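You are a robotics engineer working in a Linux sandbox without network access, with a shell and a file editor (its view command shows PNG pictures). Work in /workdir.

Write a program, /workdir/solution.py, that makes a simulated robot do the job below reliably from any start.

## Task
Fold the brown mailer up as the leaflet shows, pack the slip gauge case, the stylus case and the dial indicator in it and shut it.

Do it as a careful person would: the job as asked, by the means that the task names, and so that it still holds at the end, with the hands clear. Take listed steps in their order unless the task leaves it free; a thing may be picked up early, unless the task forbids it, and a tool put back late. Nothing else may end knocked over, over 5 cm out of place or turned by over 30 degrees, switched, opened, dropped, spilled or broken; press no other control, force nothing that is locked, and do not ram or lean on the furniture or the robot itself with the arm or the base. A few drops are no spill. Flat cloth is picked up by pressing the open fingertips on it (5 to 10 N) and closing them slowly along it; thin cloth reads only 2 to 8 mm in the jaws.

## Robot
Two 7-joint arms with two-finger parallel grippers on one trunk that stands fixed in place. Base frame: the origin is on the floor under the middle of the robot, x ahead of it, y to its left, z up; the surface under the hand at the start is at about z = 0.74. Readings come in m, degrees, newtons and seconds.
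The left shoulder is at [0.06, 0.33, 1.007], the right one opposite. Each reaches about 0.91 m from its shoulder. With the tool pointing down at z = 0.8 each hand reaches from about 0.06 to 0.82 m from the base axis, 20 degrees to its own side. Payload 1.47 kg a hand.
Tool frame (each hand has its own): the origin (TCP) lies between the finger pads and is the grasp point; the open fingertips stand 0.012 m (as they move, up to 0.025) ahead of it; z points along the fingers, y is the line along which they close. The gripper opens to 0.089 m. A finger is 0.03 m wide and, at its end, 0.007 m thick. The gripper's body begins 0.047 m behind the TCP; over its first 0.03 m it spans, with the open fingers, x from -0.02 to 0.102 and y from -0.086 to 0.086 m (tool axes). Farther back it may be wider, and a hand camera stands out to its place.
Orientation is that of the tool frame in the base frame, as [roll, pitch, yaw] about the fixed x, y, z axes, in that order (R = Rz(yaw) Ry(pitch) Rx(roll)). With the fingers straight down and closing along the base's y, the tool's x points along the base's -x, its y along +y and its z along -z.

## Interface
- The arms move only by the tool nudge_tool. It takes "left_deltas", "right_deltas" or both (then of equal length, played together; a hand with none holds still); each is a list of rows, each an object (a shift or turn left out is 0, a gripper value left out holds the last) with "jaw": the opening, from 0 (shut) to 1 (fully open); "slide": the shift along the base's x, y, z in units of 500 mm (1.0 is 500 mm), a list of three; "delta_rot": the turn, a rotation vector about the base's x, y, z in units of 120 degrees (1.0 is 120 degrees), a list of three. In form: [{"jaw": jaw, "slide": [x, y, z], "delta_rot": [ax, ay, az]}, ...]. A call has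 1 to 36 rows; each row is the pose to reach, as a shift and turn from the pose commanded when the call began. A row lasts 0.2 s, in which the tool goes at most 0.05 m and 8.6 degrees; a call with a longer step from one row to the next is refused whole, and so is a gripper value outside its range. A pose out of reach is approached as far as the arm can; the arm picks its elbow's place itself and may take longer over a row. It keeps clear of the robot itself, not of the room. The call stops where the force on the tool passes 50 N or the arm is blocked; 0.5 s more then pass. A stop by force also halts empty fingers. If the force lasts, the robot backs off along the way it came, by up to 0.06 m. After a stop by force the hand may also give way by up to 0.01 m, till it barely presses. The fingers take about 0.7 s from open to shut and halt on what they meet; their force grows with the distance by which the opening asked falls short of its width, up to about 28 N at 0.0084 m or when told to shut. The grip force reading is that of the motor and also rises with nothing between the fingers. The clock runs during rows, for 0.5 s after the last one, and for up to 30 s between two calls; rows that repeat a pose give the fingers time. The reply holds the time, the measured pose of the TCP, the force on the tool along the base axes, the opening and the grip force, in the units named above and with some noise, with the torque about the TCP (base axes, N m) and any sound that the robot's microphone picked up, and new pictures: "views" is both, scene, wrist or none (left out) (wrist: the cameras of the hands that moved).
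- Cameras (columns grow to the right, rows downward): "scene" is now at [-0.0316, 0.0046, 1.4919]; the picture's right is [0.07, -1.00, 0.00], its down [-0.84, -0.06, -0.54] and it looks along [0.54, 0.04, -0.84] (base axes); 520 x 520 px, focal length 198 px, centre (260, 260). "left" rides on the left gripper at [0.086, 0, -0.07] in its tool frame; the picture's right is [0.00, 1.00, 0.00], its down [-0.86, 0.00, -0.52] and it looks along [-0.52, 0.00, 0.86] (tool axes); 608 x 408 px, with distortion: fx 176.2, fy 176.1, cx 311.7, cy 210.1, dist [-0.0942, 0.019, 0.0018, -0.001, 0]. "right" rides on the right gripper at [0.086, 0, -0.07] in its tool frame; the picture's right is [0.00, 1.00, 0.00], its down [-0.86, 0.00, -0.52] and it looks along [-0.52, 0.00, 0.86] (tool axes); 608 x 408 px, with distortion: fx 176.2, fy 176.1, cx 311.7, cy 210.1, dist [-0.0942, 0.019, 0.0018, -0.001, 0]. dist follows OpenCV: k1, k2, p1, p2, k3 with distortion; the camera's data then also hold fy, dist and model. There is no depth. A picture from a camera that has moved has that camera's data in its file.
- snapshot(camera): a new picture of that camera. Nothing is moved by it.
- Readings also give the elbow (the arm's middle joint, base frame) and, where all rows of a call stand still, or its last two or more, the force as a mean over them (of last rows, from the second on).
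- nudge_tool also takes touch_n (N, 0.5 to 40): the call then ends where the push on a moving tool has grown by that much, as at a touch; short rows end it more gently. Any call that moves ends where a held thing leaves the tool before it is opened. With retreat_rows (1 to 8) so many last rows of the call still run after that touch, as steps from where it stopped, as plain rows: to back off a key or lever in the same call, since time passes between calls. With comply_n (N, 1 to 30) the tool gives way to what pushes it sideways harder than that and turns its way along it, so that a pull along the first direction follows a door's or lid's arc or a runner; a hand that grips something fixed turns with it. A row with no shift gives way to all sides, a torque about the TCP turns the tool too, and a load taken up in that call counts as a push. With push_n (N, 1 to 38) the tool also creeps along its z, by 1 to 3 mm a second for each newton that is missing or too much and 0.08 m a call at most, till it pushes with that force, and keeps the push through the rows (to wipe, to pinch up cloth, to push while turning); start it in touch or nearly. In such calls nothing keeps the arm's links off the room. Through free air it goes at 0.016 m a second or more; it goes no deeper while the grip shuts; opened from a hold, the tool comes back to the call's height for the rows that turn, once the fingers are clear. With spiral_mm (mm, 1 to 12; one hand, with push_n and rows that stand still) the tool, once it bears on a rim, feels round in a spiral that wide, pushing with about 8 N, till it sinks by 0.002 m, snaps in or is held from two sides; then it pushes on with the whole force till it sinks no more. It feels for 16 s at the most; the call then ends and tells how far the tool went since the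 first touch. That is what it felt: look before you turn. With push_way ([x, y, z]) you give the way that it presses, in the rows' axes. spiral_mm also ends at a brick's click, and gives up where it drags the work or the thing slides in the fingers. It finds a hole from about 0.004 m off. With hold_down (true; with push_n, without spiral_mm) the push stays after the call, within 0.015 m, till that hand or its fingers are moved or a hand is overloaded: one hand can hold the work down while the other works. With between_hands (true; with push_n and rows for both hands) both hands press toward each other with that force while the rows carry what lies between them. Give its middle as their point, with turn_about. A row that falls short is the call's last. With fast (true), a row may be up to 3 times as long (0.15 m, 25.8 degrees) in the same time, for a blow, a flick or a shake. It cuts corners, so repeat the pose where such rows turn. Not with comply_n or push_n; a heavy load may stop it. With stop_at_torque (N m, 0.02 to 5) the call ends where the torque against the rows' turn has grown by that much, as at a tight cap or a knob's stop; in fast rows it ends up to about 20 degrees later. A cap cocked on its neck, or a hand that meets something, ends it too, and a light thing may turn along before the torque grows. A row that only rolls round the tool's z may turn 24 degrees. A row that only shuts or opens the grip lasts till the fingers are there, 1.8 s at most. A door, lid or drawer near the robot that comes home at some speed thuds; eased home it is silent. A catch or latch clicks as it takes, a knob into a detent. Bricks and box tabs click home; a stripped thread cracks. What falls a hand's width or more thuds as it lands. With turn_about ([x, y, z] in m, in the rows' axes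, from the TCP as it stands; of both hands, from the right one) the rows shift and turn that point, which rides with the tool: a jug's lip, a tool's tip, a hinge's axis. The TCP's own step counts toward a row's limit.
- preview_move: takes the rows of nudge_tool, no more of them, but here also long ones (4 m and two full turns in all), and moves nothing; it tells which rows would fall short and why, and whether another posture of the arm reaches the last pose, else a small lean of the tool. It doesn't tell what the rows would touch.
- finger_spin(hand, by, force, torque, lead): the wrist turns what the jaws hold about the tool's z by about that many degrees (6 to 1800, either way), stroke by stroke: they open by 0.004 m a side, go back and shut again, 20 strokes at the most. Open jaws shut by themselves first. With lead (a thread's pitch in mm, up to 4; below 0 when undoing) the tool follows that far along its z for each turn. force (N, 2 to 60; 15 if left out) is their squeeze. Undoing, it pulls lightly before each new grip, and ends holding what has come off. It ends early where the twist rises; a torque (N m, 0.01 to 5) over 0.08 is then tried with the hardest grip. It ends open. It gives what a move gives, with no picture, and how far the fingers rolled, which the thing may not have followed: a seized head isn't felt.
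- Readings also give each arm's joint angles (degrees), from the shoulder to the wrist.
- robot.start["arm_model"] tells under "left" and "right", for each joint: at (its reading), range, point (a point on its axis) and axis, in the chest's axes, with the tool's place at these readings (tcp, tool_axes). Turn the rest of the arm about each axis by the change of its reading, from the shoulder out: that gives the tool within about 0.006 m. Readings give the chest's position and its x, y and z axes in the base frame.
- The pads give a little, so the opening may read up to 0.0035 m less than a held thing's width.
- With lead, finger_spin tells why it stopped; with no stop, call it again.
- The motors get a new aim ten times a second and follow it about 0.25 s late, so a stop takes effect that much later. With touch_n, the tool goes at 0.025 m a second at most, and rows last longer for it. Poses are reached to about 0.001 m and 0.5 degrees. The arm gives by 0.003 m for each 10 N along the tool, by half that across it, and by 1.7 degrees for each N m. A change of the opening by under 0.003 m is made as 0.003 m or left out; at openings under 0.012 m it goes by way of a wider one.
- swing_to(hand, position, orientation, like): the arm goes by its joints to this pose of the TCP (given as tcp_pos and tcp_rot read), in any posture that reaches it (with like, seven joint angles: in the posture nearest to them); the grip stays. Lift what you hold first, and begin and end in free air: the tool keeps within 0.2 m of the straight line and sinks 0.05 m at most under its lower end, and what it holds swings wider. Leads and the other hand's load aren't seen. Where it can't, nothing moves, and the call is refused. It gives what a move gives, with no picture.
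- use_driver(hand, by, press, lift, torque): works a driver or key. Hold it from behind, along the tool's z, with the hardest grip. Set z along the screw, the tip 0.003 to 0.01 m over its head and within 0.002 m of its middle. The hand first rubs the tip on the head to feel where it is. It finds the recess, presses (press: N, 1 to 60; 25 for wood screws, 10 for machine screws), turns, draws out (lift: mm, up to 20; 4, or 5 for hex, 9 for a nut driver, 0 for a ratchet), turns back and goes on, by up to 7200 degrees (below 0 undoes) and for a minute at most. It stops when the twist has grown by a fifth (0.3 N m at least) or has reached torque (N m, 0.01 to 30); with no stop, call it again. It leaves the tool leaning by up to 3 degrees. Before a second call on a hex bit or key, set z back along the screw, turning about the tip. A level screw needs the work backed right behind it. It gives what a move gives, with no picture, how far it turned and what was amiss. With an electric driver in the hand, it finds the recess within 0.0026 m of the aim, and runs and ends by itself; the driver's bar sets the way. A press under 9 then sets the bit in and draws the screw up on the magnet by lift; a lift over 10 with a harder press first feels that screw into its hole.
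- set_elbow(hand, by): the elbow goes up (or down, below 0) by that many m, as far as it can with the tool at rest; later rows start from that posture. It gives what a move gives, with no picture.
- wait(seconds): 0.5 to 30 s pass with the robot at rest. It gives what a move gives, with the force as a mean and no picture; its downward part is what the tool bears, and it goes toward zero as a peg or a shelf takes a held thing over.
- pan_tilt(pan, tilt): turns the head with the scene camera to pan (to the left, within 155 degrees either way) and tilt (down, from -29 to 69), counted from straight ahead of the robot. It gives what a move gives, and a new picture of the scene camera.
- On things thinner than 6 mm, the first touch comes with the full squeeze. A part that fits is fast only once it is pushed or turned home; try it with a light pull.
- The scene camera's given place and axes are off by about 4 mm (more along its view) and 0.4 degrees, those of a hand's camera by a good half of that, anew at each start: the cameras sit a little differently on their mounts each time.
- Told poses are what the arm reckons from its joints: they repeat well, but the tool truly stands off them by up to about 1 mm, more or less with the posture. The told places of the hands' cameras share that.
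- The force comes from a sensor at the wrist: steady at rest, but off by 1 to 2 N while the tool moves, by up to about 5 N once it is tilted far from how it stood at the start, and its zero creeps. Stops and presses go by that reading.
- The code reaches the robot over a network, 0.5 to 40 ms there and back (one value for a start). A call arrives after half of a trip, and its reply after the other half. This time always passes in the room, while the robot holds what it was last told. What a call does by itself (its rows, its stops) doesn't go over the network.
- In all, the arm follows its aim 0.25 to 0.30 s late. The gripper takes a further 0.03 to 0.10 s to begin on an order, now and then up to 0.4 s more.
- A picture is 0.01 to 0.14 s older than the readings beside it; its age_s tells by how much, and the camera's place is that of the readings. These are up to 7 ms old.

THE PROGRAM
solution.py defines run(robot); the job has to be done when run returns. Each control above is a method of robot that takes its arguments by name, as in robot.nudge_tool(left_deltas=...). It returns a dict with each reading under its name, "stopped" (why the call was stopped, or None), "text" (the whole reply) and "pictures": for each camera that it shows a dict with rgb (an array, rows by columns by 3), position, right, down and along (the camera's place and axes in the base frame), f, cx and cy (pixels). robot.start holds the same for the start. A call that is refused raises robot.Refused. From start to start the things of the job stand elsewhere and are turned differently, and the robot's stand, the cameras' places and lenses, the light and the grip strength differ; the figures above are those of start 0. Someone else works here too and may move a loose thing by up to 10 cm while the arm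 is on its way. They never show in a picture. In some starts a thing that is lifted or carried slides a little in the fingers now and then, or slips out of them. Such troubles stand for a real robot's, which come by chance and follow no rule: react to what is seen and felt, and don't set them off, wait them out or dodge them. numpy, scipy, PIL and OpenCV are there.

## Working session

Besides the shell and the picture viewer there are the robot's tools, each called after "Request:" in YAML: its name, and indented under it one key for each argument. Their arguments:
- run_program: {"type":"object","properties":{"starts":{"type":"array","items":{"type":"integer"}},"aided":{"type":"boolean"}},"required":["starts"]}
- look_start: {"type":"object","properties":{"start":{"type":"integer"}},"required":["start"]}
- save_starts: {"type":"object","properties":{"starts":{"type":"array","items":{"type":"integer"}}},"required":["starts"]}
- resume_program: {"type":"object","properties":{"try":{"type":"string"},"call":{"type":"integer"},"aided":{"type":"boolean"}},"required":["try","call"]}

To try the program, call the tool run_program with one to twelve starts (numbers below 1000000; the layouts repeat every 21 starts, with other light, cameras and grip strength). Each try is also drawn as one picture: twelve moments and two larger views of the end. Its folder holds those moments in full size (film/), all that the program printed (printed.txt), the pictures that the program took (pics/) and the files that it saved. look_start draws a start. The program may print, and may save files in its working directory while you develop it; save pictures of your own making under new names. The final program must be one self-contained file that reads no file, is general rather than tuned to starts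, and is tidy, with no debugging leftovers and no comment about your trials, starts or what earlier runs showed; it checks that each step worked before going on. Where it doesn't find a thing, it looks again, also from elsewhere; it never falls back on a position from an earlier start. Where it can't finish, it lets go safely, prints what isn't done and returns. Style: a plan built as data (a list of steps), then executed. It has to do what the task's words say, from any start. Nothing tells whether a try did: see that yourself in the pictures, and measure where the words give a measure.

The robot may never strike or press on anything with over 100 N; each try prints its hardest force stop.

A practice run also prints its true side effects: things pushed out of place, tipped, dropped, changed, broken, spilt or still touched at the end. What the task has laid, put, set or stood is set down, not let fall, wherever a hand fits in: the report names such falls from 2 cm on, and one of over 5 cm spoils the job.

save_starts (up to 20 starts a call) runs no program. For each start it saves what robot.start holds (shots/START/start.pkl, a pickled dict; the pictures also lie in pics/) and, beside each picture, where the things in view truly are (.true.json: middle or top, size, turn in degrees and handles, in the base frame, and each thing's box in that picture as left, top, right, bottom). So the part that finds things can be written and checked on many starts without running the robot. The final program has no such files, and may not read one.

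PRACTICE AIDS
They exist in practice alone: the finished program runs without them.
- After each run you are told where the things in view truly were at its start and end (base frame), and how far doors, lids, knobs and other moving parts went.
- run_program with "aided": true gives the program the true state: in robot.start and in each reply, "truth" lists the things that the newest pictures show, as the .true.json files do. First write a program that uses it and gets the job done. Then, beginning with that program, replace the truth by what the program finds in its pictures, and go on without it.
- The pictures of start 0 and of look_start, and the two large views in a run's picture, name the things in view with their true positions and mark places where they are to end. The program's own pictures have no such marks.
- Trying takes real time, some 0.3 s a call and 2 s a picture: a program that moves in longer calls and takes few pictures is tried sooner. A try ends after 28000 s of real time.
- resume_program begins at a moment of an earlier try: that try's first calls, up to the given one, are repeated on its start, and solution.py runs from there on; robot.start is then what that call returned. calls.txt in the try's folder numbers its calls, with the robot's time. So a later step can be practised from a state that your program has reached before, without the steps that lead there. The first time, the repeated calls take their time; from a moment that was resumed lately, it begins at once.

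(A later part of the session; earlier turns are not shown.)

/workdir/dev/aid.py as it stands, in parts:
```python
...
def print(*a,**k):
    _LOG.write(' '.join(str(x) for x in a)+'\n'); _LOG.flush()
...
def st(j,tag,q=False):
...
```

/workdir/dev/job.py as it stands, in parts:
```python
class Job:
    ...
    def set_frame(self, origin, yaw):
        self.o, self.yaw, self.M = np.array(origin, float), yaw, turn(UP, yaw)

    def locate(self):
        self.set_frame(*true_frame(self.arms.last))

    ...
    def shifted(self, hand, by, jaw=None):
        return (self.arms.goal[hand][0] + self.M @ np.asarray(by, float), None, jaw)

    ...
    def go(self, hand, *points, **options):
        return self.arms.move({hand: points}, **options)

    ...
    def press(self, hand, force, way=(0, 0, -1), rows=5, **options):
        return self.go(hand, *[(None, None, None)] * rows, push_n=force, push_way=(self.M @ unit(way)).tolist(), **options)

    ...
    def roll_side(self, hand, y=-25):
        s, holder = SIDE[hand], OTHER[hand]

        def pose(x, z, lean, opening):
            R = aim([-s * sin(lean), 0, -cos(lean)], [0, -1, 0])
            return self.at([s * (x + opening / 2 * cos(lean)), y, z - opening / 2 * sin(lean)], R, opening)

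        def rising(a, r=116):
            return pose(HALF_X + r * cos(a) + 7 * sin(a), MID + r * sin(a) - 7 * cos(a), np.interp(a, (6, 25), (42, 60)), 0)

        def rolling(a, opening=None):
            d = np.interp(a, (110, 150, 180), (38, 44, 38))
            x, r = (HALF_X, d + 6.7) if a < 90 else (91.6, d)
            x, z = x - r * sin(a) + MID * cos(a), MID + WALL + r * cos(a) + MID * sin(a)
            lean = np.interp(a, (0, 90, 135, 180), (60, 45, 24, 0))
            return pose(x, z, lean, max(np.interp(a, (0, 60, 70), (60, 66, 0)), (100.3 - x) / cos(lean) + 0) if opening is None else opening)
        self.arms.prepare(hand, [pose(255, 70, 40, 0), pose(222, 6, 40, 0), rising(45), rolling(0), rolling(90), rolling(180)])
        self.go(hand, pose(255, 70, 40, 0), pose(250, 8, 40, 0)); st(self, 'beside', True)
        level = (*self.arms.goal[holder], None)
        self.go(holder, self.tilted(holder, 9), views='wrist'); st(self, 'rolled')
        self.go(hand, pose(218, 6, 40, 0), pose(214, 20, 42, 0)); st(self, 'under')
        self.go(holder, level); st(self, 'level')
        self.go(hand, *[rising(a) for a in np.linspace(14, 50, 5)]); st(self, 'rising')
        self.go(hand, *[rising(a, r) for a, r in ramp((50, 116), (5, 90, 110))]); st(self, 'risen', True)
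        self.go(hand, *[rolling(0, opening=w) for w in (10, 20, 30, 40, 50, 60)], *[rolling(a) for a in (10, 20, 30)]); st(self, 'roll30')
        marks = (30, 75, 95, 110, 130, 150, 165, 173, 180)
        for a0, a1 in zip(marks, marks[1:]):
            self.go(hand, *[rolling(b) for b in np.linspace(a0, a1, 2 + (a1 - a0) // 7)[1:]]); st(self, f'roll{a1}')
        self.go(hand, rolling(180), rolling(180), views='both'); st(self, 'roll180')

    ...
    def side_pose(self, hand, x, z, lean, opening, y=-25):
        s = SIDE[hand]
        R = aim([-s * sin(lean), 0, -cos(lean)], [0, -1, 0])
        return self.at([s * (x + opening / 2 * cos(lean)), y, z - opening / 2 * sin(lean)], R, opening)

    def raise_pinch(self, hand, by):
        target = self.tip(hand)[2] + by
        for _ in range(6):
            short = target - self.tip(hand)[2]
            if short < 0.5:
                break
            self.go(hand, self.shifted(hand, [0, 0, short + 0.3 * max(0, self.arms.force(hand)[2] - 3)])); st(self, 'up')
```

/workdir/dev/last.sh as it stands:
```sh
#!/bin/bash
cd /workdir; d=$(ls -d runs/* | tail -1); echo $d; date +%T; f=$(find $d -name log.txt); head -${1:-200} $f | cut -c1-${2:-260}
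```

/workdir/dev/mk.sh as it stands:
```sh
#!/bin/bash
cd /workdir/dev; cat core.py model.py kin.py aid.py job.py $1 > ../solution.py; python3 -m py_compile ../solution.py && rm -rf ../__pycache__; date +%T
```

Request:
resume_program:
  try: "021_start10"
  call: 85
  aided: true

```text
start 10: the program ran to its end; ended at 205 s after 29 calls; force stops 0; side effects: gauge mailer left front ear is still touched; gauge mailer left back ear is still touched; gauge mailer right inner is still touched; picture: runs/025_start10/film.png
truly, at the start (base frame, m): brown mailer middle [0.538, 0.05, 0.741], turned -105.0 degrees; slip gauge case middle [0.395, -0.307, 0.749], turned 161.0 degrees; brown mailer inside top [0.542, 0.049, 0.743], turned -105.0 degrees; stylus case middle [0.561, -0.338, 0.748], turned 43.0 degrees; dial indicator middle [0.404, 0.35, 0.748], turned 21.0 degrees; brown mailer right inner wall middle [0.485, -0.145, 0.741], turned to 0.0 degrees (shut 90.0, open 0.0); brown mailer right wall top middle [0.494, -0.111, 0.741], turned to 0.0 degrees (shut 90.0, open 0.0); brown mailer front wall middle [0.447, 0.075, 0.741], turned to 0.0 degrees (shut 90.0, open 0.0); brown mailer left front ear middle [0.48, 0.193, 0.741], turned to -0.0 degrees (shut 90.0, open 0.0); brown mailer right outer wall middle [0.504, -0.076, 0.741], turned to 0.0 degrees (shut 90.0, open 0.0); brown mailer right front ear middle [0.416, -0.044, 0.741], turned to -0.0 degrees (shut 90.0, open 0.0); brown mailer left outer wall middle [0.572, 0.177, 0.741], turned to 0.0 degrees (shut 90.0, open 0.0); brown mailer left wall top middle [0.581, 0.211, 0.741], turned to 0.0 degrees (shut 90.0, open 0.0); brown mailer right back ear middle [0.595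, -0.092, 0.741], turned to 0.0 degrees (shut 90.0, open 0.0); brown mailer left inner wall middle [0.59, 0.246, 0.741], turned to 0.0 degrees (shut 90.0, open 0.0); brown mailer back wall middle [0.629, 0.026, 0.741], turned to -0.0 degrees (shut 90.0, open 0.0)
truly, at the end (base frame, m): brown mailer middle [0.502, 0.003, 0.742], turned -90.0 degrees; slip gauge case middle [0.359, -0.29, 0.749], turned 176.0 degrees; brown mailer inside top [0.506, 0.003, 0.744], turned -90.0 degrees; stylus case middle [0.405, -0.331, 0.748], turned 43.0 degrees; dial indicator middle [0.404, 0.35, 0.748], turned 21.0 degrees; brown mailer left front ear middle [0.467, 0.097, 0.774], turned to 89.3 degrees (shut 90.0, open 0.0); brown mailer left back ear middle [0.536, 0.098, 0.775], turned to 89.4 degrees (shut 90.0, open 0.0); brown mailer right inner wall middle [0.502, -0.101, 0.813], turned to 41.4 degrees (shut 90.0, open 0.0); brown mailer left outer wall middle [0.501, 0.134, 0.744], turned to 0.6 degrees (shut 90.0, open 0.0); brown mailer right wall top middle [0.503, -0.132, 0.798], turned to 60.9 degrees (shut 90.0, open 0.0); brown mailer left wall top middle [0.501, 0.169, 0.744], turned to 1.2 degrees (shut 90.0, open 0.0); brown mailer right front ear middle [0.468, -0.093, 0.773], turned to 89.1 degrees (shut 90.0, open 0.0); brown mailer right outer wall middle [0.502, -0.115, 0.768], turned to 54.8 degrees (shut 90.0, open 0.0); brown mailer right lid wing middle [0.567, -0.109, 0.867], turned to 1.2 degrees (shut 90.0, open 0.0); brown mailer right back ear middle [0.537, -0.093, 0.773], turned to 89.4 degrees (shut 90.0, open 0.0); brown mailer left inner wall middle [0.501, 0.205, 0.746], turned to 1.0 degrees (shut 90.0, open 0.0)
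truly, parts that move: brown mailer right inner wall turns from 90 (shut) to 0 (open) degrees: 0 at the start, 0 to 66.7 on the way, 41.4 at the end; brown mailer right wall top turns from 90 (shut) to 0 (open) degrees: 0 at the start, 0 to 98.4 on the way, 60.9 at the end; brown mailer front wall turns from 90 (shut) to 0 (open) degrees: 0 at the start, 0 to 92.2 on the way, 90.8 at the end; brown mailer left front ear turns from 90 (shut) to 0 (open) degrees: -0 at the start, -0 to 91 on the way, 89.3 at the end; brown mailer right outer wall turns from 90 (shut) to 0 (open) degrees: 0 at the start, 0 to 90.5 on the way, 54.8 at the end; brown mailer right front ear turns from 90 (shut) to 0 (open) degrees: -0 at the start, -0 to 93.4 on the way, 89.1 at the end; brown mailer left outer wall turns from 90 (shut) to 0 (open) degrees: 0 at the start, 0 to 6.1 on the way, 0.6 at the end; brown mailer left wall top turns from 90 (shut) to 0 (open) degrees: 0 at the start, -0.6 to 1.5 on the way, 1.2 at the end
```

```bash
cd /workdir/dev; ./last.sh 200 250 | sed -E 's/ (lbe|lfe)=[0-9]+//g'
```

```text
runs/025_start10
10:20:57
x t168 L(-94.2,5.2,8.0) F(-0.6,0.7,22.9) w3 R(35.3,-61.6,91.4) F(0.5,0.0,0.0) w30 B(0,-0,1) y-91 t0 bw=90 fw=92 rbe=92 rfe=93 
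x t170 L(-94.2,5.2,7.9) F(-1.0,0.6,22.8) w3 R(155.6,-61.5,131.4) F(0.3,-0.3,0.2) w30 B(0,-0,1) y-91 t0 bw=90 fw=92 rfe=93 
up t171 L(-95.5,2.1,7.9) F(1.4,3.1,9.1) w3 R(155.4,-61.0,131.1) F(0.2,-0.2,0.1) w30 B(-1,-2,1) y-91 t0 bw=90 fw=92 rfe=93 
up t171 L(-98.3,-1.8,8.1) F(0.7,1.0,2.8) w3 R(155.5,-61.0,131.1) F(0.2,-0.1,0.1) w30 B(-3,-5,2) y-90 t0 bw=90 fw=92 rfe=93 
up t172 L(-99.2,-2.9,9.0) F(-0.3,-0.1,-0.1) w3 R(155.4,-61.0,131.1) F(0.2,-0.2,0.0) w30 B(-4,-6,2) y-90 t0 bw=90 fw=92 rfe=93 
up t173 L(-99.0,-2.7,10.9) F(0.1,0.0,0.0) w3 R(155.4,-60.9,131.1) F(0.2,-0.2,0.0) w30 B(-4,-6,3) y-90 t1 bw=90 fw=92 rfe=93 
SWING right [ -92.   75.   84.  135.  -47.   52. -155.] [ -91.5   75.8   83.7  134.6  -47.2   52.2 -154.3] 4.199999999999989
beside t178 L(-98.9,-2.4,11.3) F(0.2,-0.4,0.0) w3 q[36,19,-8,135,-30,13,-123] R(249.9,-25.0,7.4) F(0.6,-0.2,0.3) w0 q[-88,78,74,133,-53,46,-156] B(-4,-5,3) y-90 t1 bw=90 fw=92 
rolled t179 L(-100.8,-2.1,11.5) F(-0.3,0.1,0.0) w3 R(250.1,-25.2,7.7) F(0.6,-0.1,0.2) w0 B(-6,-6,18) y-90 t8 bw=90 fw=92 low=5 lwt=2 
under t180 L(-100.9,-2.6,11.1) F(-0.3,0.2,0.1) w3 R(214.7,-25.2,19.4) F(1.2,-0.3,-0.2) w0 B(-6,-6,17) y-90 t8 bw=90 fw=92 low=6 row=2 
level t182 L(-99.1,-3.1,11.6) F(-0.8,-0.5,0.0) w3 R(214.5,-25.4,19.3) F(1.7,-0.4,-0.4) w0 B(-4,-7,5) y-90 t0 bw=90 fw=92 riw=7 row=13 rwt=7 
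rising t183 L(-98.8,-3.2,11.6) F(-0.4,-0.3,0.4) w3 R(178.4,-24.9,85.6) F(1.4,-0.1,-0.9) w0 B(-3,-7,5) y-90 t1 bw=90 fw=92 riw=6 row=43 rwt=7 
risen t185 L(-99.1,-2.9,11.3) F(-0.8,0.2,0.0) w3 q[36,19,-8,135,-30,13,-124] R(105.4,-25.0,111.5) F(1.7,-0.5,0.1) w0 q[-78,86,80,137,-46,35,-150] B(-4,-6,3) y-90 t1 bw~89 fw=91 rfe=93 riw=6 row=82 rwt=7 
roll30 t187 L(-99.8,-2.9,10.7) F(-2.0,0.4,0.4) w3 R(96.4,-25.1,80.1) F(3.2,-0.4,0.9) w64 B(-5,-7,3) y-90 t1 bw~89 fw=91 rbe=92 rfe=93 riw=12 row=90 rwt=15 
roll75 t190 L(-98.9,-2.7,11.2) F(-0.2,-0.3,0.0) w3 R(78.8,-25.2,55.9) F(0.4,-0.2,2.6) w68 B(-4,-6,3) y-90 t1 bw~89 fw=91 rbe=92 rfe=93 riw=13 row=90 rwt=61 
roll95 t191 L(-98.8,-2.9,11.2) F(0.2,-0.1,0.1) w3 R(77.3,-25.5,43.7) F(0.9,0.0,2.3) w64 B(-4,-6,3) y-90 t1 bw~89 fw=91 rbe=92 rfe=93 riw=11 row=90 rwt=84 
roll110 t192 L(-98.9,-2.9,11.0) F(0.1,-0.1,-0.1) w3 R(78.2,-25.2,39.3) F(1.3,-0.5,2.4) w56 B(-4,-6,3) y-90 t1 bw~89 fw=91 rbe=92 rfe=93 riw=12 row=90 rwt=98 
roll130 t193 L(-98.8,-2.9,11.1) F(0.4,-0.2,0.1) w3 R(79.2,-25.1,32.7) F(0.1,-0.1,3.4) w46 B(-4,-6,3) y-90 t1 fw=91 rbe=92 rfe=93 riw=31 row=90 rwt=98 
roll150 t194 L(-98.5,-2.9,11.3) F(1.2,-0.4,-0.1) w3 R(84.2,-25.2,25.0) F(-1.0,-0.1,2.0) w34 B(-3,-6,3) y-90 t1 fw=91 rbe=92 rfe=93 riw=53 row=89 rwt=98 
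roll165 t196 L(-97.3,-3.0,11.5) F(3.4,-0.7,0.0) w3 R(88.5,-25.6,25.4) F(-3.2,0.2,0.0) w23 B(-1,-7,3) y-90 t0 fw=91 rbe=90 rfe=90 riw=63 row=89 rwt=98 
roll173 t197 L(-96.2,-2.9,11.4) F(4.6,-0.1,0.1) w3 R(90.1,-24.9,27.3) F(-4.0,-0.1,0.2) w23 B(1,-6,4) y-90 t0 fw=91 rbe=90 rfe=90 riw=64 row=89 rwt=98 
roll180 t198 L(-95.5,-3.0,11.7) F(5.1,-0.5,-0.1) w4 R(91.9,-25.4,29.2) F(-4.7,0.2,0.3) w23 B(3,-7,5) y-90 t0 fw=91 rbe=90 rfe=90 riw=64 row=89 rwt=98 
roll180 t199 L(-95.5,-3.0,11.7) F(5.0,-0.2,-0.2) w4 R(91.9,-25.4,29.2) F(-4.5,0.1,0.2) w23 B(3,-7,5) y-90 t0 fw=91 rbe=90 rfe=90 riw=65 row=89 rwt=97 
squeezed t200 L(-95.6,-3.0,11.6) F(5.0,-0.2,-0.1) w4 R(91.9,-25.4,29.2) F(-4.6,0.1,0.2) w23 B(3,-7,5) y-90 t0 fw=91 rbe=90 rfe=90 riw=65 row=89 rwt=97 
down t200 L(-95.9,-3.2,10.6) F(5.6,0.2,0.2) w4 R(91.6,-25.6,26.7) F(-5.0,-0.1,1.6) w22 B(2,-7,3) y-90 t0 fw=91 rbe=90 rfe=90 riw=66 row=89 rwt=96 
down t201 L(-96.4,-3.5,10.3) F(5.3,0.1,0.3) w4 R(91.2,-25.3,25.6) F(-4.7,-1.2,6.6) w22 B(2,-7,2) y-90 t0 fw=91 rbe=90 rfe=90 riw=66 row=89 rwt=96 
down t202 L(-96.5,-3.5,10.2) F(5.2,0.4,0.3) w4 R(91.2,-25.3,25.6) F(-2.4,-3.2,13.6) w22 B(2,-7,2) y-90 t0 fw=91 rbe=90 rfe=90 riw=66 row=89 rwt=96 
down t203 L(-96.7,-3.6,10.2) F(5.2,0.7,0.3) w4 R(91.0,-25.2,25.6) F(-0.2,-5.3,20.7) w22 B(2,-7,2) y-90 t0 fw=91 rbe=90 rfe=90 riw=67 row=89 rwt=96 
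open t205 L(-99.3,-3.0,11.1) F(-0.3,-0.1,-0.3) w3 R(96.5,-25.0,86.3) F(0.8,0.1,0.3) w30 B(-4,-5,2) y-90 t0 bw~88 rbe=89 rfe=89 riw=41 row=55 rwt=61 
```

```bash
cd /workdir/dev; python3 - <<'E'
s=open('job.py').read()
s=s.replace("d = np.interp(a, (110, 150, 180), (38, 44, 38))","d = np.interp(a, (110, 150), (38, 47))").replace("np.interp(a, (0, 90, 135, 180), (60, 45, 24, 0))","np.interp(a, (0, 90, 130, 155, 172, 180), (60, 45, 20, -3, 9, 0))")
s=s.replace("marks = (30, 75, 95, 110, 130, 150, 165, 173, 180)","marks = (30, 110, 155, 164, 172, 176, 180)").replace("2 + (a1 - a0) // 7)","2 + (a1 - a0) // (7 if a1 < 160 else 5))")
open('job.py','w').write(s)
E
cat > e5.py <<'E'
def run(robot):
    j=Job(robot)
    j.press('left',22,rows=4); st(j,'x')
    j.go('right', j.shifted('right',[120,0,40])); st(j,'x')
    j.raise_pinch('left',2)
    j.locate()
    j.roll_side('right')
    j.go('right',(None,None,0),(None,None,0)); st(j,'squeezed')
    for k in range(3):
        j.go('right',j.shifted('right',[0,0,-3])); st(j,'down')
    j.go('right', (None, None, 30), (None, None, 30), j.shifted('right', [0, 0, 70]), views='both'); st(j, 'open')
E
./mk.sh e5.py
```

```text
10:22:42
```

Request:
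resume_program:
  try: "021_start10"
  call: 85
  aided: true

```text
start 10: the program ran to its end; ended at 204 s after 27 calls; force stops 0; side effects: gauge mailer left front ear is still touched; gauge mailer left back ear is still touched; gauge mailer right inner is still touched; picture: runs/026_start10/film.png
truly, at the start (base frame, m): brown mailer middle [0.538, 0.05, 0.741], turned -105.0 degrees; slip gauge case middle [0.395, -0.307, 0.749], turned 161.0 degrees; brown mailer inside top [0.542, 0.049, 0.743], turned -105.0 degrees; stylus case middle [0.561, -0.338, 0.748], turned 43.0 degrees; dial indicator middle [0.404, 0.35, 0.748], turned 21.0 degrees; brown mailer right inner wall middle [0.485, -0.145, 0.741], turned to 0.0 degrees (shut 90.0, open 0.0); brown mailer right wall top middle [0.494, -0.111, 0.741], turned to 0.0 degrees (shut 90.0, open 0.0); brown mailer front wall middle [0.447, 0.075, 0.741], turned to 0.0 degrees (shut 90.0, open 0.0); brown mailer left front ear middle [0.48, 0.193, 0.741], turned to -0.0 degrees (shut 90.0, open 0.0); brown mailer right outer wall middle [0.504, -0.076, 0.741], turned to 0.0 degrees (shut 90.0, open 0.0); brown mailer right front ear middle [0.416, -0.044, 0.741], turned to -0.0 degrees (shut 90.0, open 0.0); brown mailer left outer wall middle [0.572, 0.177, 0.741], turned to 0.0 degrees (shut 90.0, open 0.0); brown mailer left wall top middle [0.581, 0.211, 0.741], turned to 0.0 degrees (shut 90.0, open 0.0); brown mailer right back ear middle [0.595, -0.092, 0.741], turned to 0.0 degrees (shut 90.0, open 0.0); brown mailer left inner wall middle [0.59, 0.246, 0.741], turned to 0.0 degrees (shut 90.0, open 0.0); brown mailer back wall middle [0.629, 0.026, 0.741], turned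 to -0.0 degrees (shut 90.0, open 0.0)
truly, at the end (base frame, m): brown mailer middle [0.501, 0.004, 0.741], turned -90.0 degrees; slip gauge case middle [0.359, -0.29, 0.749], turned 176.0 degrees; brown mailer inside top [0.505, 0.004, 0.743], turned -90.0 degrees; stylus case middle [0.405, -0.331, 0.748], turned 43.0 degrees; dial indicator middle [0.404, 0.35, 0.748], turned 21.0 degrees; brown mailer left front ear middle [0.467, 0.099, 0.773], turned to 89.5 degrees (shut 90.0, open 0.0); brown mailer left back ear middle [0.536, 0.099, 0.773], turned to 89.6 degrees (shut 90.0, open 0.0); brown mailer right inner wall middle [0.502, -0.092, 0.812], turned to 42.1 degrees (shut 90.0, open 0.0); brown mailer left outer wall middle [0.501, 0.135, 0.742], turned to 0.4 degrees (shut 90.0, open 0.0); brown mailer right wall top middle [0.502, -0.125, 0.801], turned to 61.8 degrees (shut 90.0, open 0.0); brown mailer right front ear middle [0.468, -0.092, 0.773], turned to 89.2 degrees (shut 90.0, open 0.0); brown mailer left wall top middle [0.501, 0.171, 0.742], turned to 1.0 degrees (shut 90.0, open 0.0); brown mailer right outer wall middle [0.502, -0.111, 0.77], turned to 60.1 degrees (shut 90.0, open 0.0); brown mailer right back ear middle [0.537, -0.091, 0.773], turned to 89.5 degrees (shut 90.0, open 0.0); brown mailer right lid wing middle [0.566, -0.107, 0.867], turned to 1.2 degrees (shut 90.0, open 0.0); brown mailer left inner wall middle [0.501, 0.206, 0.743], turned to 0.9 degrees (shut 90.0, open 0.0)
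truly, parts that move: brown mailer right inner wall turns from 90 (shut) to 0 (open) degrees: 0 at the start, 0 to 68.9 on the way, 42.1 at the end; brown mailer right wall top turns from 90 (shut) to 0 (open) degrees: 0 at the start, 0 to 98.9 on the way, 61.8 at the end; brown mailer front wall turns from 90 (shut) to 0 (open) degrees: 0 at the start, 0 to 92.2 on the way, 90.6 at the end; brown mailer left front ear turns from 90 (shut) to 0 (open) degrees: -0 at the start, -0 to 91 on the way, 89.5 at the end; brown mailer right outer wall turns from 90 (shut) to 0 (open) degrees: 0 at the start, 0 to 90.5 on the way, 60.1 at the end; brown mailer right front ear turns from 90 (shut) to 0 (open) degrees: -0 at the start, -0 to 93.4 on the way, 89.2 at the end; brown mailer left outer wall turns from 90 (shut) to 0 (open) degrees: 0 at the start, 0 to 6.4 on the way, 0.4 at the end; brown mailer left wall top turns from 90 (shut) to 0 (open) degrees: 0 at the start, -0.6 to 1.3 on the way, 1 at the end
```

```bash
cd /workdir/dev; ./last.sh 200 250 | sed -E 's/ (lbe|lfe)=[0-9]+//g' | tail -n 15
```

```text
rising t184 L(-96.2,4.5,8.9) F(-0.5,-0.2,0.0) w3 R(178.0,-25.2,85.6) F(1.3,0.1,-1.0) w0 B(-1,-1,4) y-90 t1 bw=90 fw=92 riw=6 row=44 rwt=7 
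risen t186 L(-96.3,4.6,8.7) F(-0.9,-0.1,-0.1) w3 q[36,19,-9,135,-30,12,-124] R(105.4,-25.6,111.2) F(1.6,-0.2,0.2) w0 q[-78,86,80,138,-45,35,-150] B(-1,-1,2) y-90 t0 bw~89 fw=91 rfe=93 riw=6 row=83 rwt=7 
roll30 t188 L(-96.9,4.7,8.6) F(-1.7,0.1,0.0) w3 R(96.3,-24.8,80.5) F(2.9,-0.4,0.5) w64 B(-2,-1,2) y-90 t0 bw~89 fw=91 rbe=92 rfe=93 riw=13 row=90 rwt=16 
roll110 t191 L(-96.0,4.5,8.9) F(-0.1,-0.0,0.2) w3 R(78.0,-24.9,41.1) F(0.7,-0.4,1.5) w54 B(-1,-1,1) y-90 t0 fw=91 rbe=92 rfe=93 riw=9 row=90 rwt=98 
roll155 t193 L(-96.0,4.7,9.0) F(0.3,0.3,0.2) w3 R(85.7,-24.7,25.3) F(0.2,-0.2,0.2) w30 B(-1,-1,2) y-90 t0 fw=91 rbe=92 rfe=93 riw=56 row=90 rwt=99 
roll164 t194 L(-96.0,4.5,9.0) F(0.3,-0.3,0.1) w3 R(87.0,-24.0,23.5) F(-1.5,0.2,3.7) w24 B(-1,0,1) y-90 t0 fw=91 rbe=92 rfe=93 riw=61 row=90 rwt=99 
roll172 t195 L(-96.0,4.6,9.0) F(0.8,-0.4,0.0) w3 R(88.5,-24.1,23.1) F(-2.0,0.2,7.5) w23 B(0,-1,2) y-90 t0 fw=91 rbe=90 rfe=90 riw=66 row=89 rwt=96 
roll176 t196 L(-95.2,4.2,9.0) F(2.3,-0.7,0.0) w3 R(89.8,-24.1,23.9) F(-1.0,-1.0,6.8) w23 B(1,-1,1) y-90 t0 fw=91 rbe=90 rfe=90 riw=66 row=89 rwt=96 
roll180 t197 L(-95.2,4.3,9.0) F(2.9,-0.7,0.0) w3 R(90.3,-24.0,24.5) F(-3.6,-1.5,7.4) w23 B(1,0,1) y-90 t0 fw=91 rbe=90 rfe=90 riw=67 row=89 rwt=95 
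roll180 t198 L(-95.3,4.4,9.0) F(2.8,-0.8,0.0) w3 R(90.5,-23.9,24.4) F(-3.1,-1.3,8.5) w22 B(1,0,1) y-90 t0 fw=91 rbe=90 rfe=90 riw=67 row=89 rwt=95 
squeezed t199 L(-95.2,4.5,9.1) F(2.7,-0.9,-0.1) w3 R(90.5,-23.8,24.4) F(-3.1,-0.0,7.4) w22 B(1,0,1) y-90 t0 fw=91 rbe=90 rfe=90 riw=68 row=89 rwt=95 
down t200 L(-95.2,4.5,9.1) F(2.6,-0.4,0.0) w3 R(90.5,-23.8,24.4) F(-0.3,-2.8,15.1) w22 B(1,0,1) y-90 t0 fw=91 rbe=90 rfe=90 riw=68 row=89 rwt=94 
down t201 L(-95.2,4.5,9.1) F(2.6,-0.3,0.0) w3 R(90.5,-23.7,24.4) F(1.8,-4.3,21.5) w22 B(1,0,1) y-90 t0 fw=91 rbe=90 rfe=90 riw=69 row=89 rwt=94 
down t202 L(-95.3,4.5,9.2) F(2.6,-0.1,-0.1) w3 R(90.5,-23.7,24.3) F(4.4,-6.7,28.8) w22 B(1,0,1) y-90 t0 fw=91 rbe=90 rfe=90 riw=69 row=89 rwt=94 
open t204 L(-96.3,4.8,9.3) F(-0.7,0.2,0.9) w3 R(95.6,-25.4,80.4) F(0.7,-0.1,0.2) w30 B(-1,0,1) y-90 t0 bw~88 rbe=90 rfe=89 riw=42 row=60 rwt=62 
```

```bash
cd /workdir/runs/026_start10; ls pics | grep png; python3 - <<'E'
import cv2,glob,numpy as np
fs=sorted(glob.glob('pics/*.png')); print(fs)
a=[cv2.imread(f) for f in fs if 'scene' not in f]
a=a[-4:-2]
cv2.imwrite('/tmp/v.png',np.vstack([cv2.resize(x[60:360,100:520],None,fx=2.6,fy=2.6,interpolation=cv2.INTER_CUBIC) for x in a]))
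E
```

```text
126_left.png
139_right.png
139_scene.png
144_right.png
144_scene.png
['pics/126_left.png', 'pics/139_right.png', 'pics/139_scene.png', 'pics/144_right.png', 'pics/144_scene.png']
```

View /tmp/v.png

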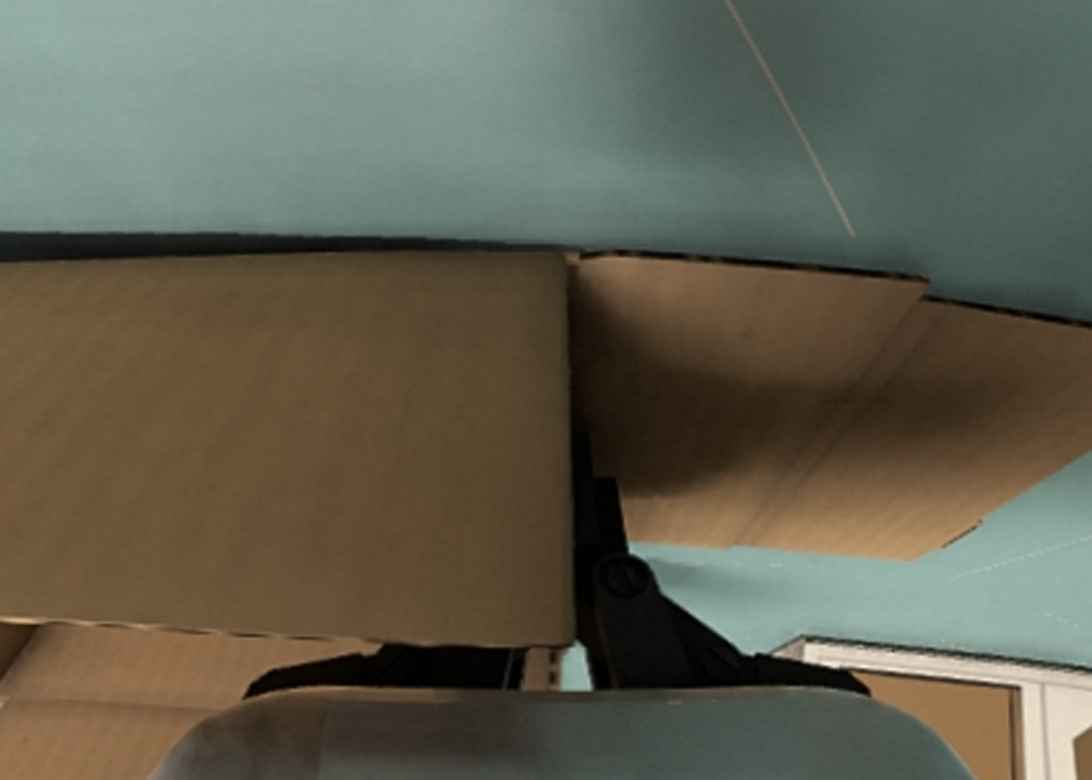

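```bash
cd /workdir/runs/026_start10; python3 - <<'E'
import cv2,glob,numpy as np
a=[cv2.imread('pics/139_right.png'),cv2.imread('pics/144_right.png')]
g=lambda x:(255*(x/255.)**0.6).astype('uint8')
cv2.imwrite('/tmp/v.png',np.hstack([cv2.resize(g(x[130:400,200:420]),None,fx=3,fy=3,interpolation=cv2.INTER_CUBIC) for x in a]))
E
```

```text
(no output)
```

View /tmp/v.png

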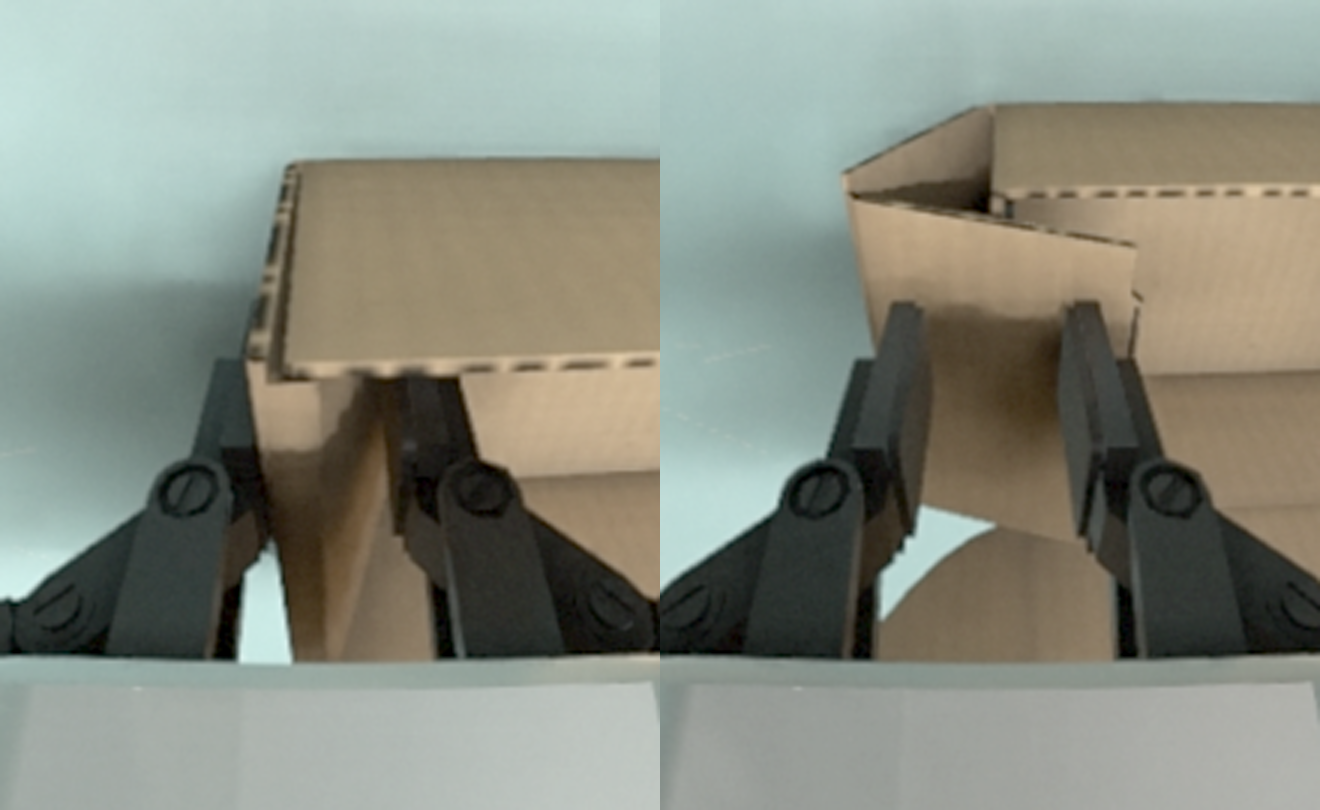

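```bash
cd /workdir/dev; tail -n 14 ../runs/026_start10/calls.txt | tr '\n' ';'; cat >> job.py <<'E'

    def tips(self, hand, inner, outer, y=-25):
        (xi, zi), (xo, zo) = inner, outer
        return self.side_pose(hand, xi, zi, np.degrees(np.arctan2(zi - zo, xo - xi)), np.hypot(xo - xi, zi - zo), y)
E
cat > e5.py <<'E'
def run(robot):
    j=Job(robot)
    j.set_frame([502,3.2,740],-90); st(j,'x')
    for xi,zi in ((77,26),(81,28),(85,28.5),(89,28),(92,27)):
        j.go('right',j.tips('right',(xi,zi),(100.3,25.8))); st(j,f'{xi}')
    j.go('right',(None,None,0),(None,None,0)); st(j,'squeezed')
    j.go('right',j.tips('right',(91,23),(100.3,23))[:2]+(0,)); st(j,'level')
    j.go('right',j.shifted('right',[0,0,-4])); st(j,'down')
    j.go('right', (None, None, 30), (None, None, 30), j.shifted('right', [0, 0, 70]), views='both'); st(j, 'open')
E
./mk.sh e5.py
```

```text
99 185.6 s nudge_tool;100 187.9 s nudge_tool;101 190.9 s nudge_tool;102 192.9 s nudge_tool;103 193.9 s nudge_tool;104 195.4 s nudge_tool;105 196.2 s nudge_tool;106 197.2 s nudge_tool;107 198.2 s nudge_tool;108 199.4 s nudge_tool;109 200.2 s nudge_tool;110 200.9 s nudge_tool;111 201.7 s nudge_tool;112 204.0 s nudge_tool;10:27:07
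```

```bash
cd /workdir; ls; ls dev runs; wc -l dev/*.py; cat dev/core.py
```

```text
dev
pics
runs
shots
solution.py
start0
dev:
aid.py
cam.py
core.py
e1.py
e2.py
e3.py
e4.py
e5.py
job.py
kin.py
last.sh
lib0.py
m.sh
mk.sh
mock.py
model.py
t_kin.py

runs:
002_start0
003_start17
004_start17
005_start10
006_start10
007_start10
008_start10
009_start10
010_start10
011_start10
012_start10
013_start10
014_start10
015_start10
016_start10
017_start10
018_start10
019_start10
020_start10
021_start10
022_start10
023_start10
024_start10
025_start10
026_start10
   39 dev/aid.py
   22 dev/cam.py
  139 dev/core.py
   12 dev/e1.py
   40 dev/e2.py
    4 dev/e3.py
    5 dev/e4.py
    9 dev/e5.py
  242 dev/job.py
   79 dev/kin.py
  105 dev/lib0.py
   37 dev/mock.py
   42 dev/model.py
   26 dev/t_kin.py
  801 total
import numpy as np
import cv2
from scipy.spatial.transform import Rotation

HANDS = ('left', 'right')
SIDE = {'left': -1, 'right': 1}
OTHER = {'left': 'right', 'right': 'left'}
FULL = 88.8
UP = np.array([0., 0., 1.])


def unit(v):
    v = np.asarray(v, float)
    return v / np.linalg.norm(v)


def sin(a):
    return np.sin(np.radians(a))


def cos(a):
    return np.cos(np.radians(a))


def turn(axis, angle):
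    return Rotation.from_rotvec(unit(axis) * np.radians(angle)).as_matrix()


def aim(along, camera):
    z = unit(along)
    x = unit(np.asarray(camera, float) - z * (z @ np.asarray(camera, float)))
    return np.stack([x, np.cross(z, x), z], 1)


def from_side(s, lean):
    return aim([-s * sin(lean), 0, -cos(lean)], [-s * cos(lean), 0, sin(lean)])


def from_front(lean):
    return aim([0, sin(lean), -cos(lean)], [0, -cos(lean), -sin(lean)])


def tips_ahead(opening):
    return np.sqrt(55.0 ** 2 - (opening / 2 - 9) ** 2) - 29.9


class Arms:
    def __init__(self, robot):
        self.robot = robot
        self.last = robot.start
        self.goal = {h: self.pose(h) for h in HANDS}
        self.pictures = dict(robot.start.get('pictures') or {})
        self.links = {h: Linkage(START or robot.start, h) for h in HANDS}

    def pose(self, hand):
        return (np.array(self.last[hand + '_tcp_pos']) * 1000,
                Rotation.from_euler('xyz', self.last[hand + '_tcp_rot'], degrees=True).as_matrix())

    def force(self, hand):
        return np.array(self.last[hand + '_contact_force'])

    def opening(self, hand):
        return self.last[hand + '_gripper_width'] * 1000

    def joints(self, hand):
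        return np.array(self.last[hand + '_joint angles'])

    def prepare(self, hand, points, always=False):
        """Swings the arm into a posture from which it can follow these poses, unless it is in one."""
        link, poses = self.links[hand], [point[:2] for point in points]
        passed = link.follow(self.joints(hand), poses)
        if passed is not None and link.margin(passed) > 5 and not always:
            return True
        p, R = poses[0]
        for q in link.postures(poses)[:4]:
            try:
                t = self.last['t']
                self.last = self.robot.swing_to(hand=hand, position=(p / 1000).tolist(), like=q.tolist(),
                                                orientation=Rotation.from_matrix(R).as_euler('xyz', degrees=True).tolist())
                print('SWING', hand, q.round(), self.joints(hand), self.last['t'] - t)
            except self.robot.Refused as e:
                print('REFUSED', e)
                continue
            self.goal[hand] = self.pose(hand)
            return not self.last['stopped']
        return False

    def move(self, paths, step=40., views='none', **options):
        rows = {h: [] for h in paths}
        at = {h: self.goal[h] for h in paths}
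        for points in zip(*paths.values()):
            legs = {}
            for h, (p, R, jaw) in zip(paths, points):
                p = at[h][0] if p is None else p
                R = at[h][1] if R is None else R
                legs[h] = (p, R, jaw, Rotation.from_matrix(R @ at[h][1].T).as_rotvec())
            n = max(1, *(int(np.ceil(max(np.linalg.norm(p - at[h][0]) / step, np.degrees(np.linalg.norm(v)) / 8.3)))
                         for h, (p, R, jaw, v) in legs.items()))
            for h, (p, R, jaw, v) in legs.items():
                rows[h] += [(at[h][0] + (p - at[h][0]) * k / n,
                             Rotation.from_rotvec(v * k / n).as_matrix() @ at[h][1], jaw) for k in range(1, n + 1)]
                at[h] = (p, R)
        count = len(next(iter(rows.values())))
        for first in range(0, count, 36):
            deltas = {}
            for h in paths:
                p0, R0 = self.goal[h]
                deltas[h + '_deltas'] = [
                    {'slide': ((p - p0) / 500).tolist(),
                     'delta_rot': (np.degrees(Rotation.from_matrix(R @ R0.T).as_rotvec()) / 120).tolist(),
                     **({} if jaw is None else {'jaw': float(np.clip(jaw / FULL, 0, 1))})}
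                    for p, R, jaw in rows[h][first:first + 36]]
            self.last = self.robot.nudge_tool(views=views if first + 36 >= count else 'none', **deltas, **options)
            self.pictures.update(self.last.get('pictures') or {})
            arrived = not self.last['stopped']
            for h in paths:
                self.goal[h] = rows[h][first:first + 36][-1][:2]
                p, R = self.pose(h)
                miss = np.linalg.norm(p - self.goal[h][0])
                twist = np.degrees(Rotation.from_matrix(R @ self.goal[h][1].T).magnitude())
                free = np.linalg.norm(self.force(h)) < 1.5
                if self.last['stopped'] or 'push_n' in options or miss > 8 or twist > 5 or (free and (miss > 1.3 or twist > 0.8)):
                    if not self.last['stopped'] and 'push_n' not in options and (miss > 25 or twist > 5):
                        arrived = False
                        print('SHORT', h, np.round(p - self.goal[h][0], 1), round(twist, 1), self.last[h + '_joint angles'])
                    self.goal[h] = (p, R)
            if self.last['stopped'] and 'as much' not in self.last['stopped']:
                print('STOPPED', self.last['stopped'])
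            if not arrived:
                return False
        return True


def ramp(first, *legs):
    """The rows of values from first on through legs, each a number of rows and the values that it ends at."""
    rows = [np.array(first, float)]
    for count, *values in legs:
        rows += list(np.linspace(rows[-1], values, count + 1)[1:])
    return rows[1:]
```

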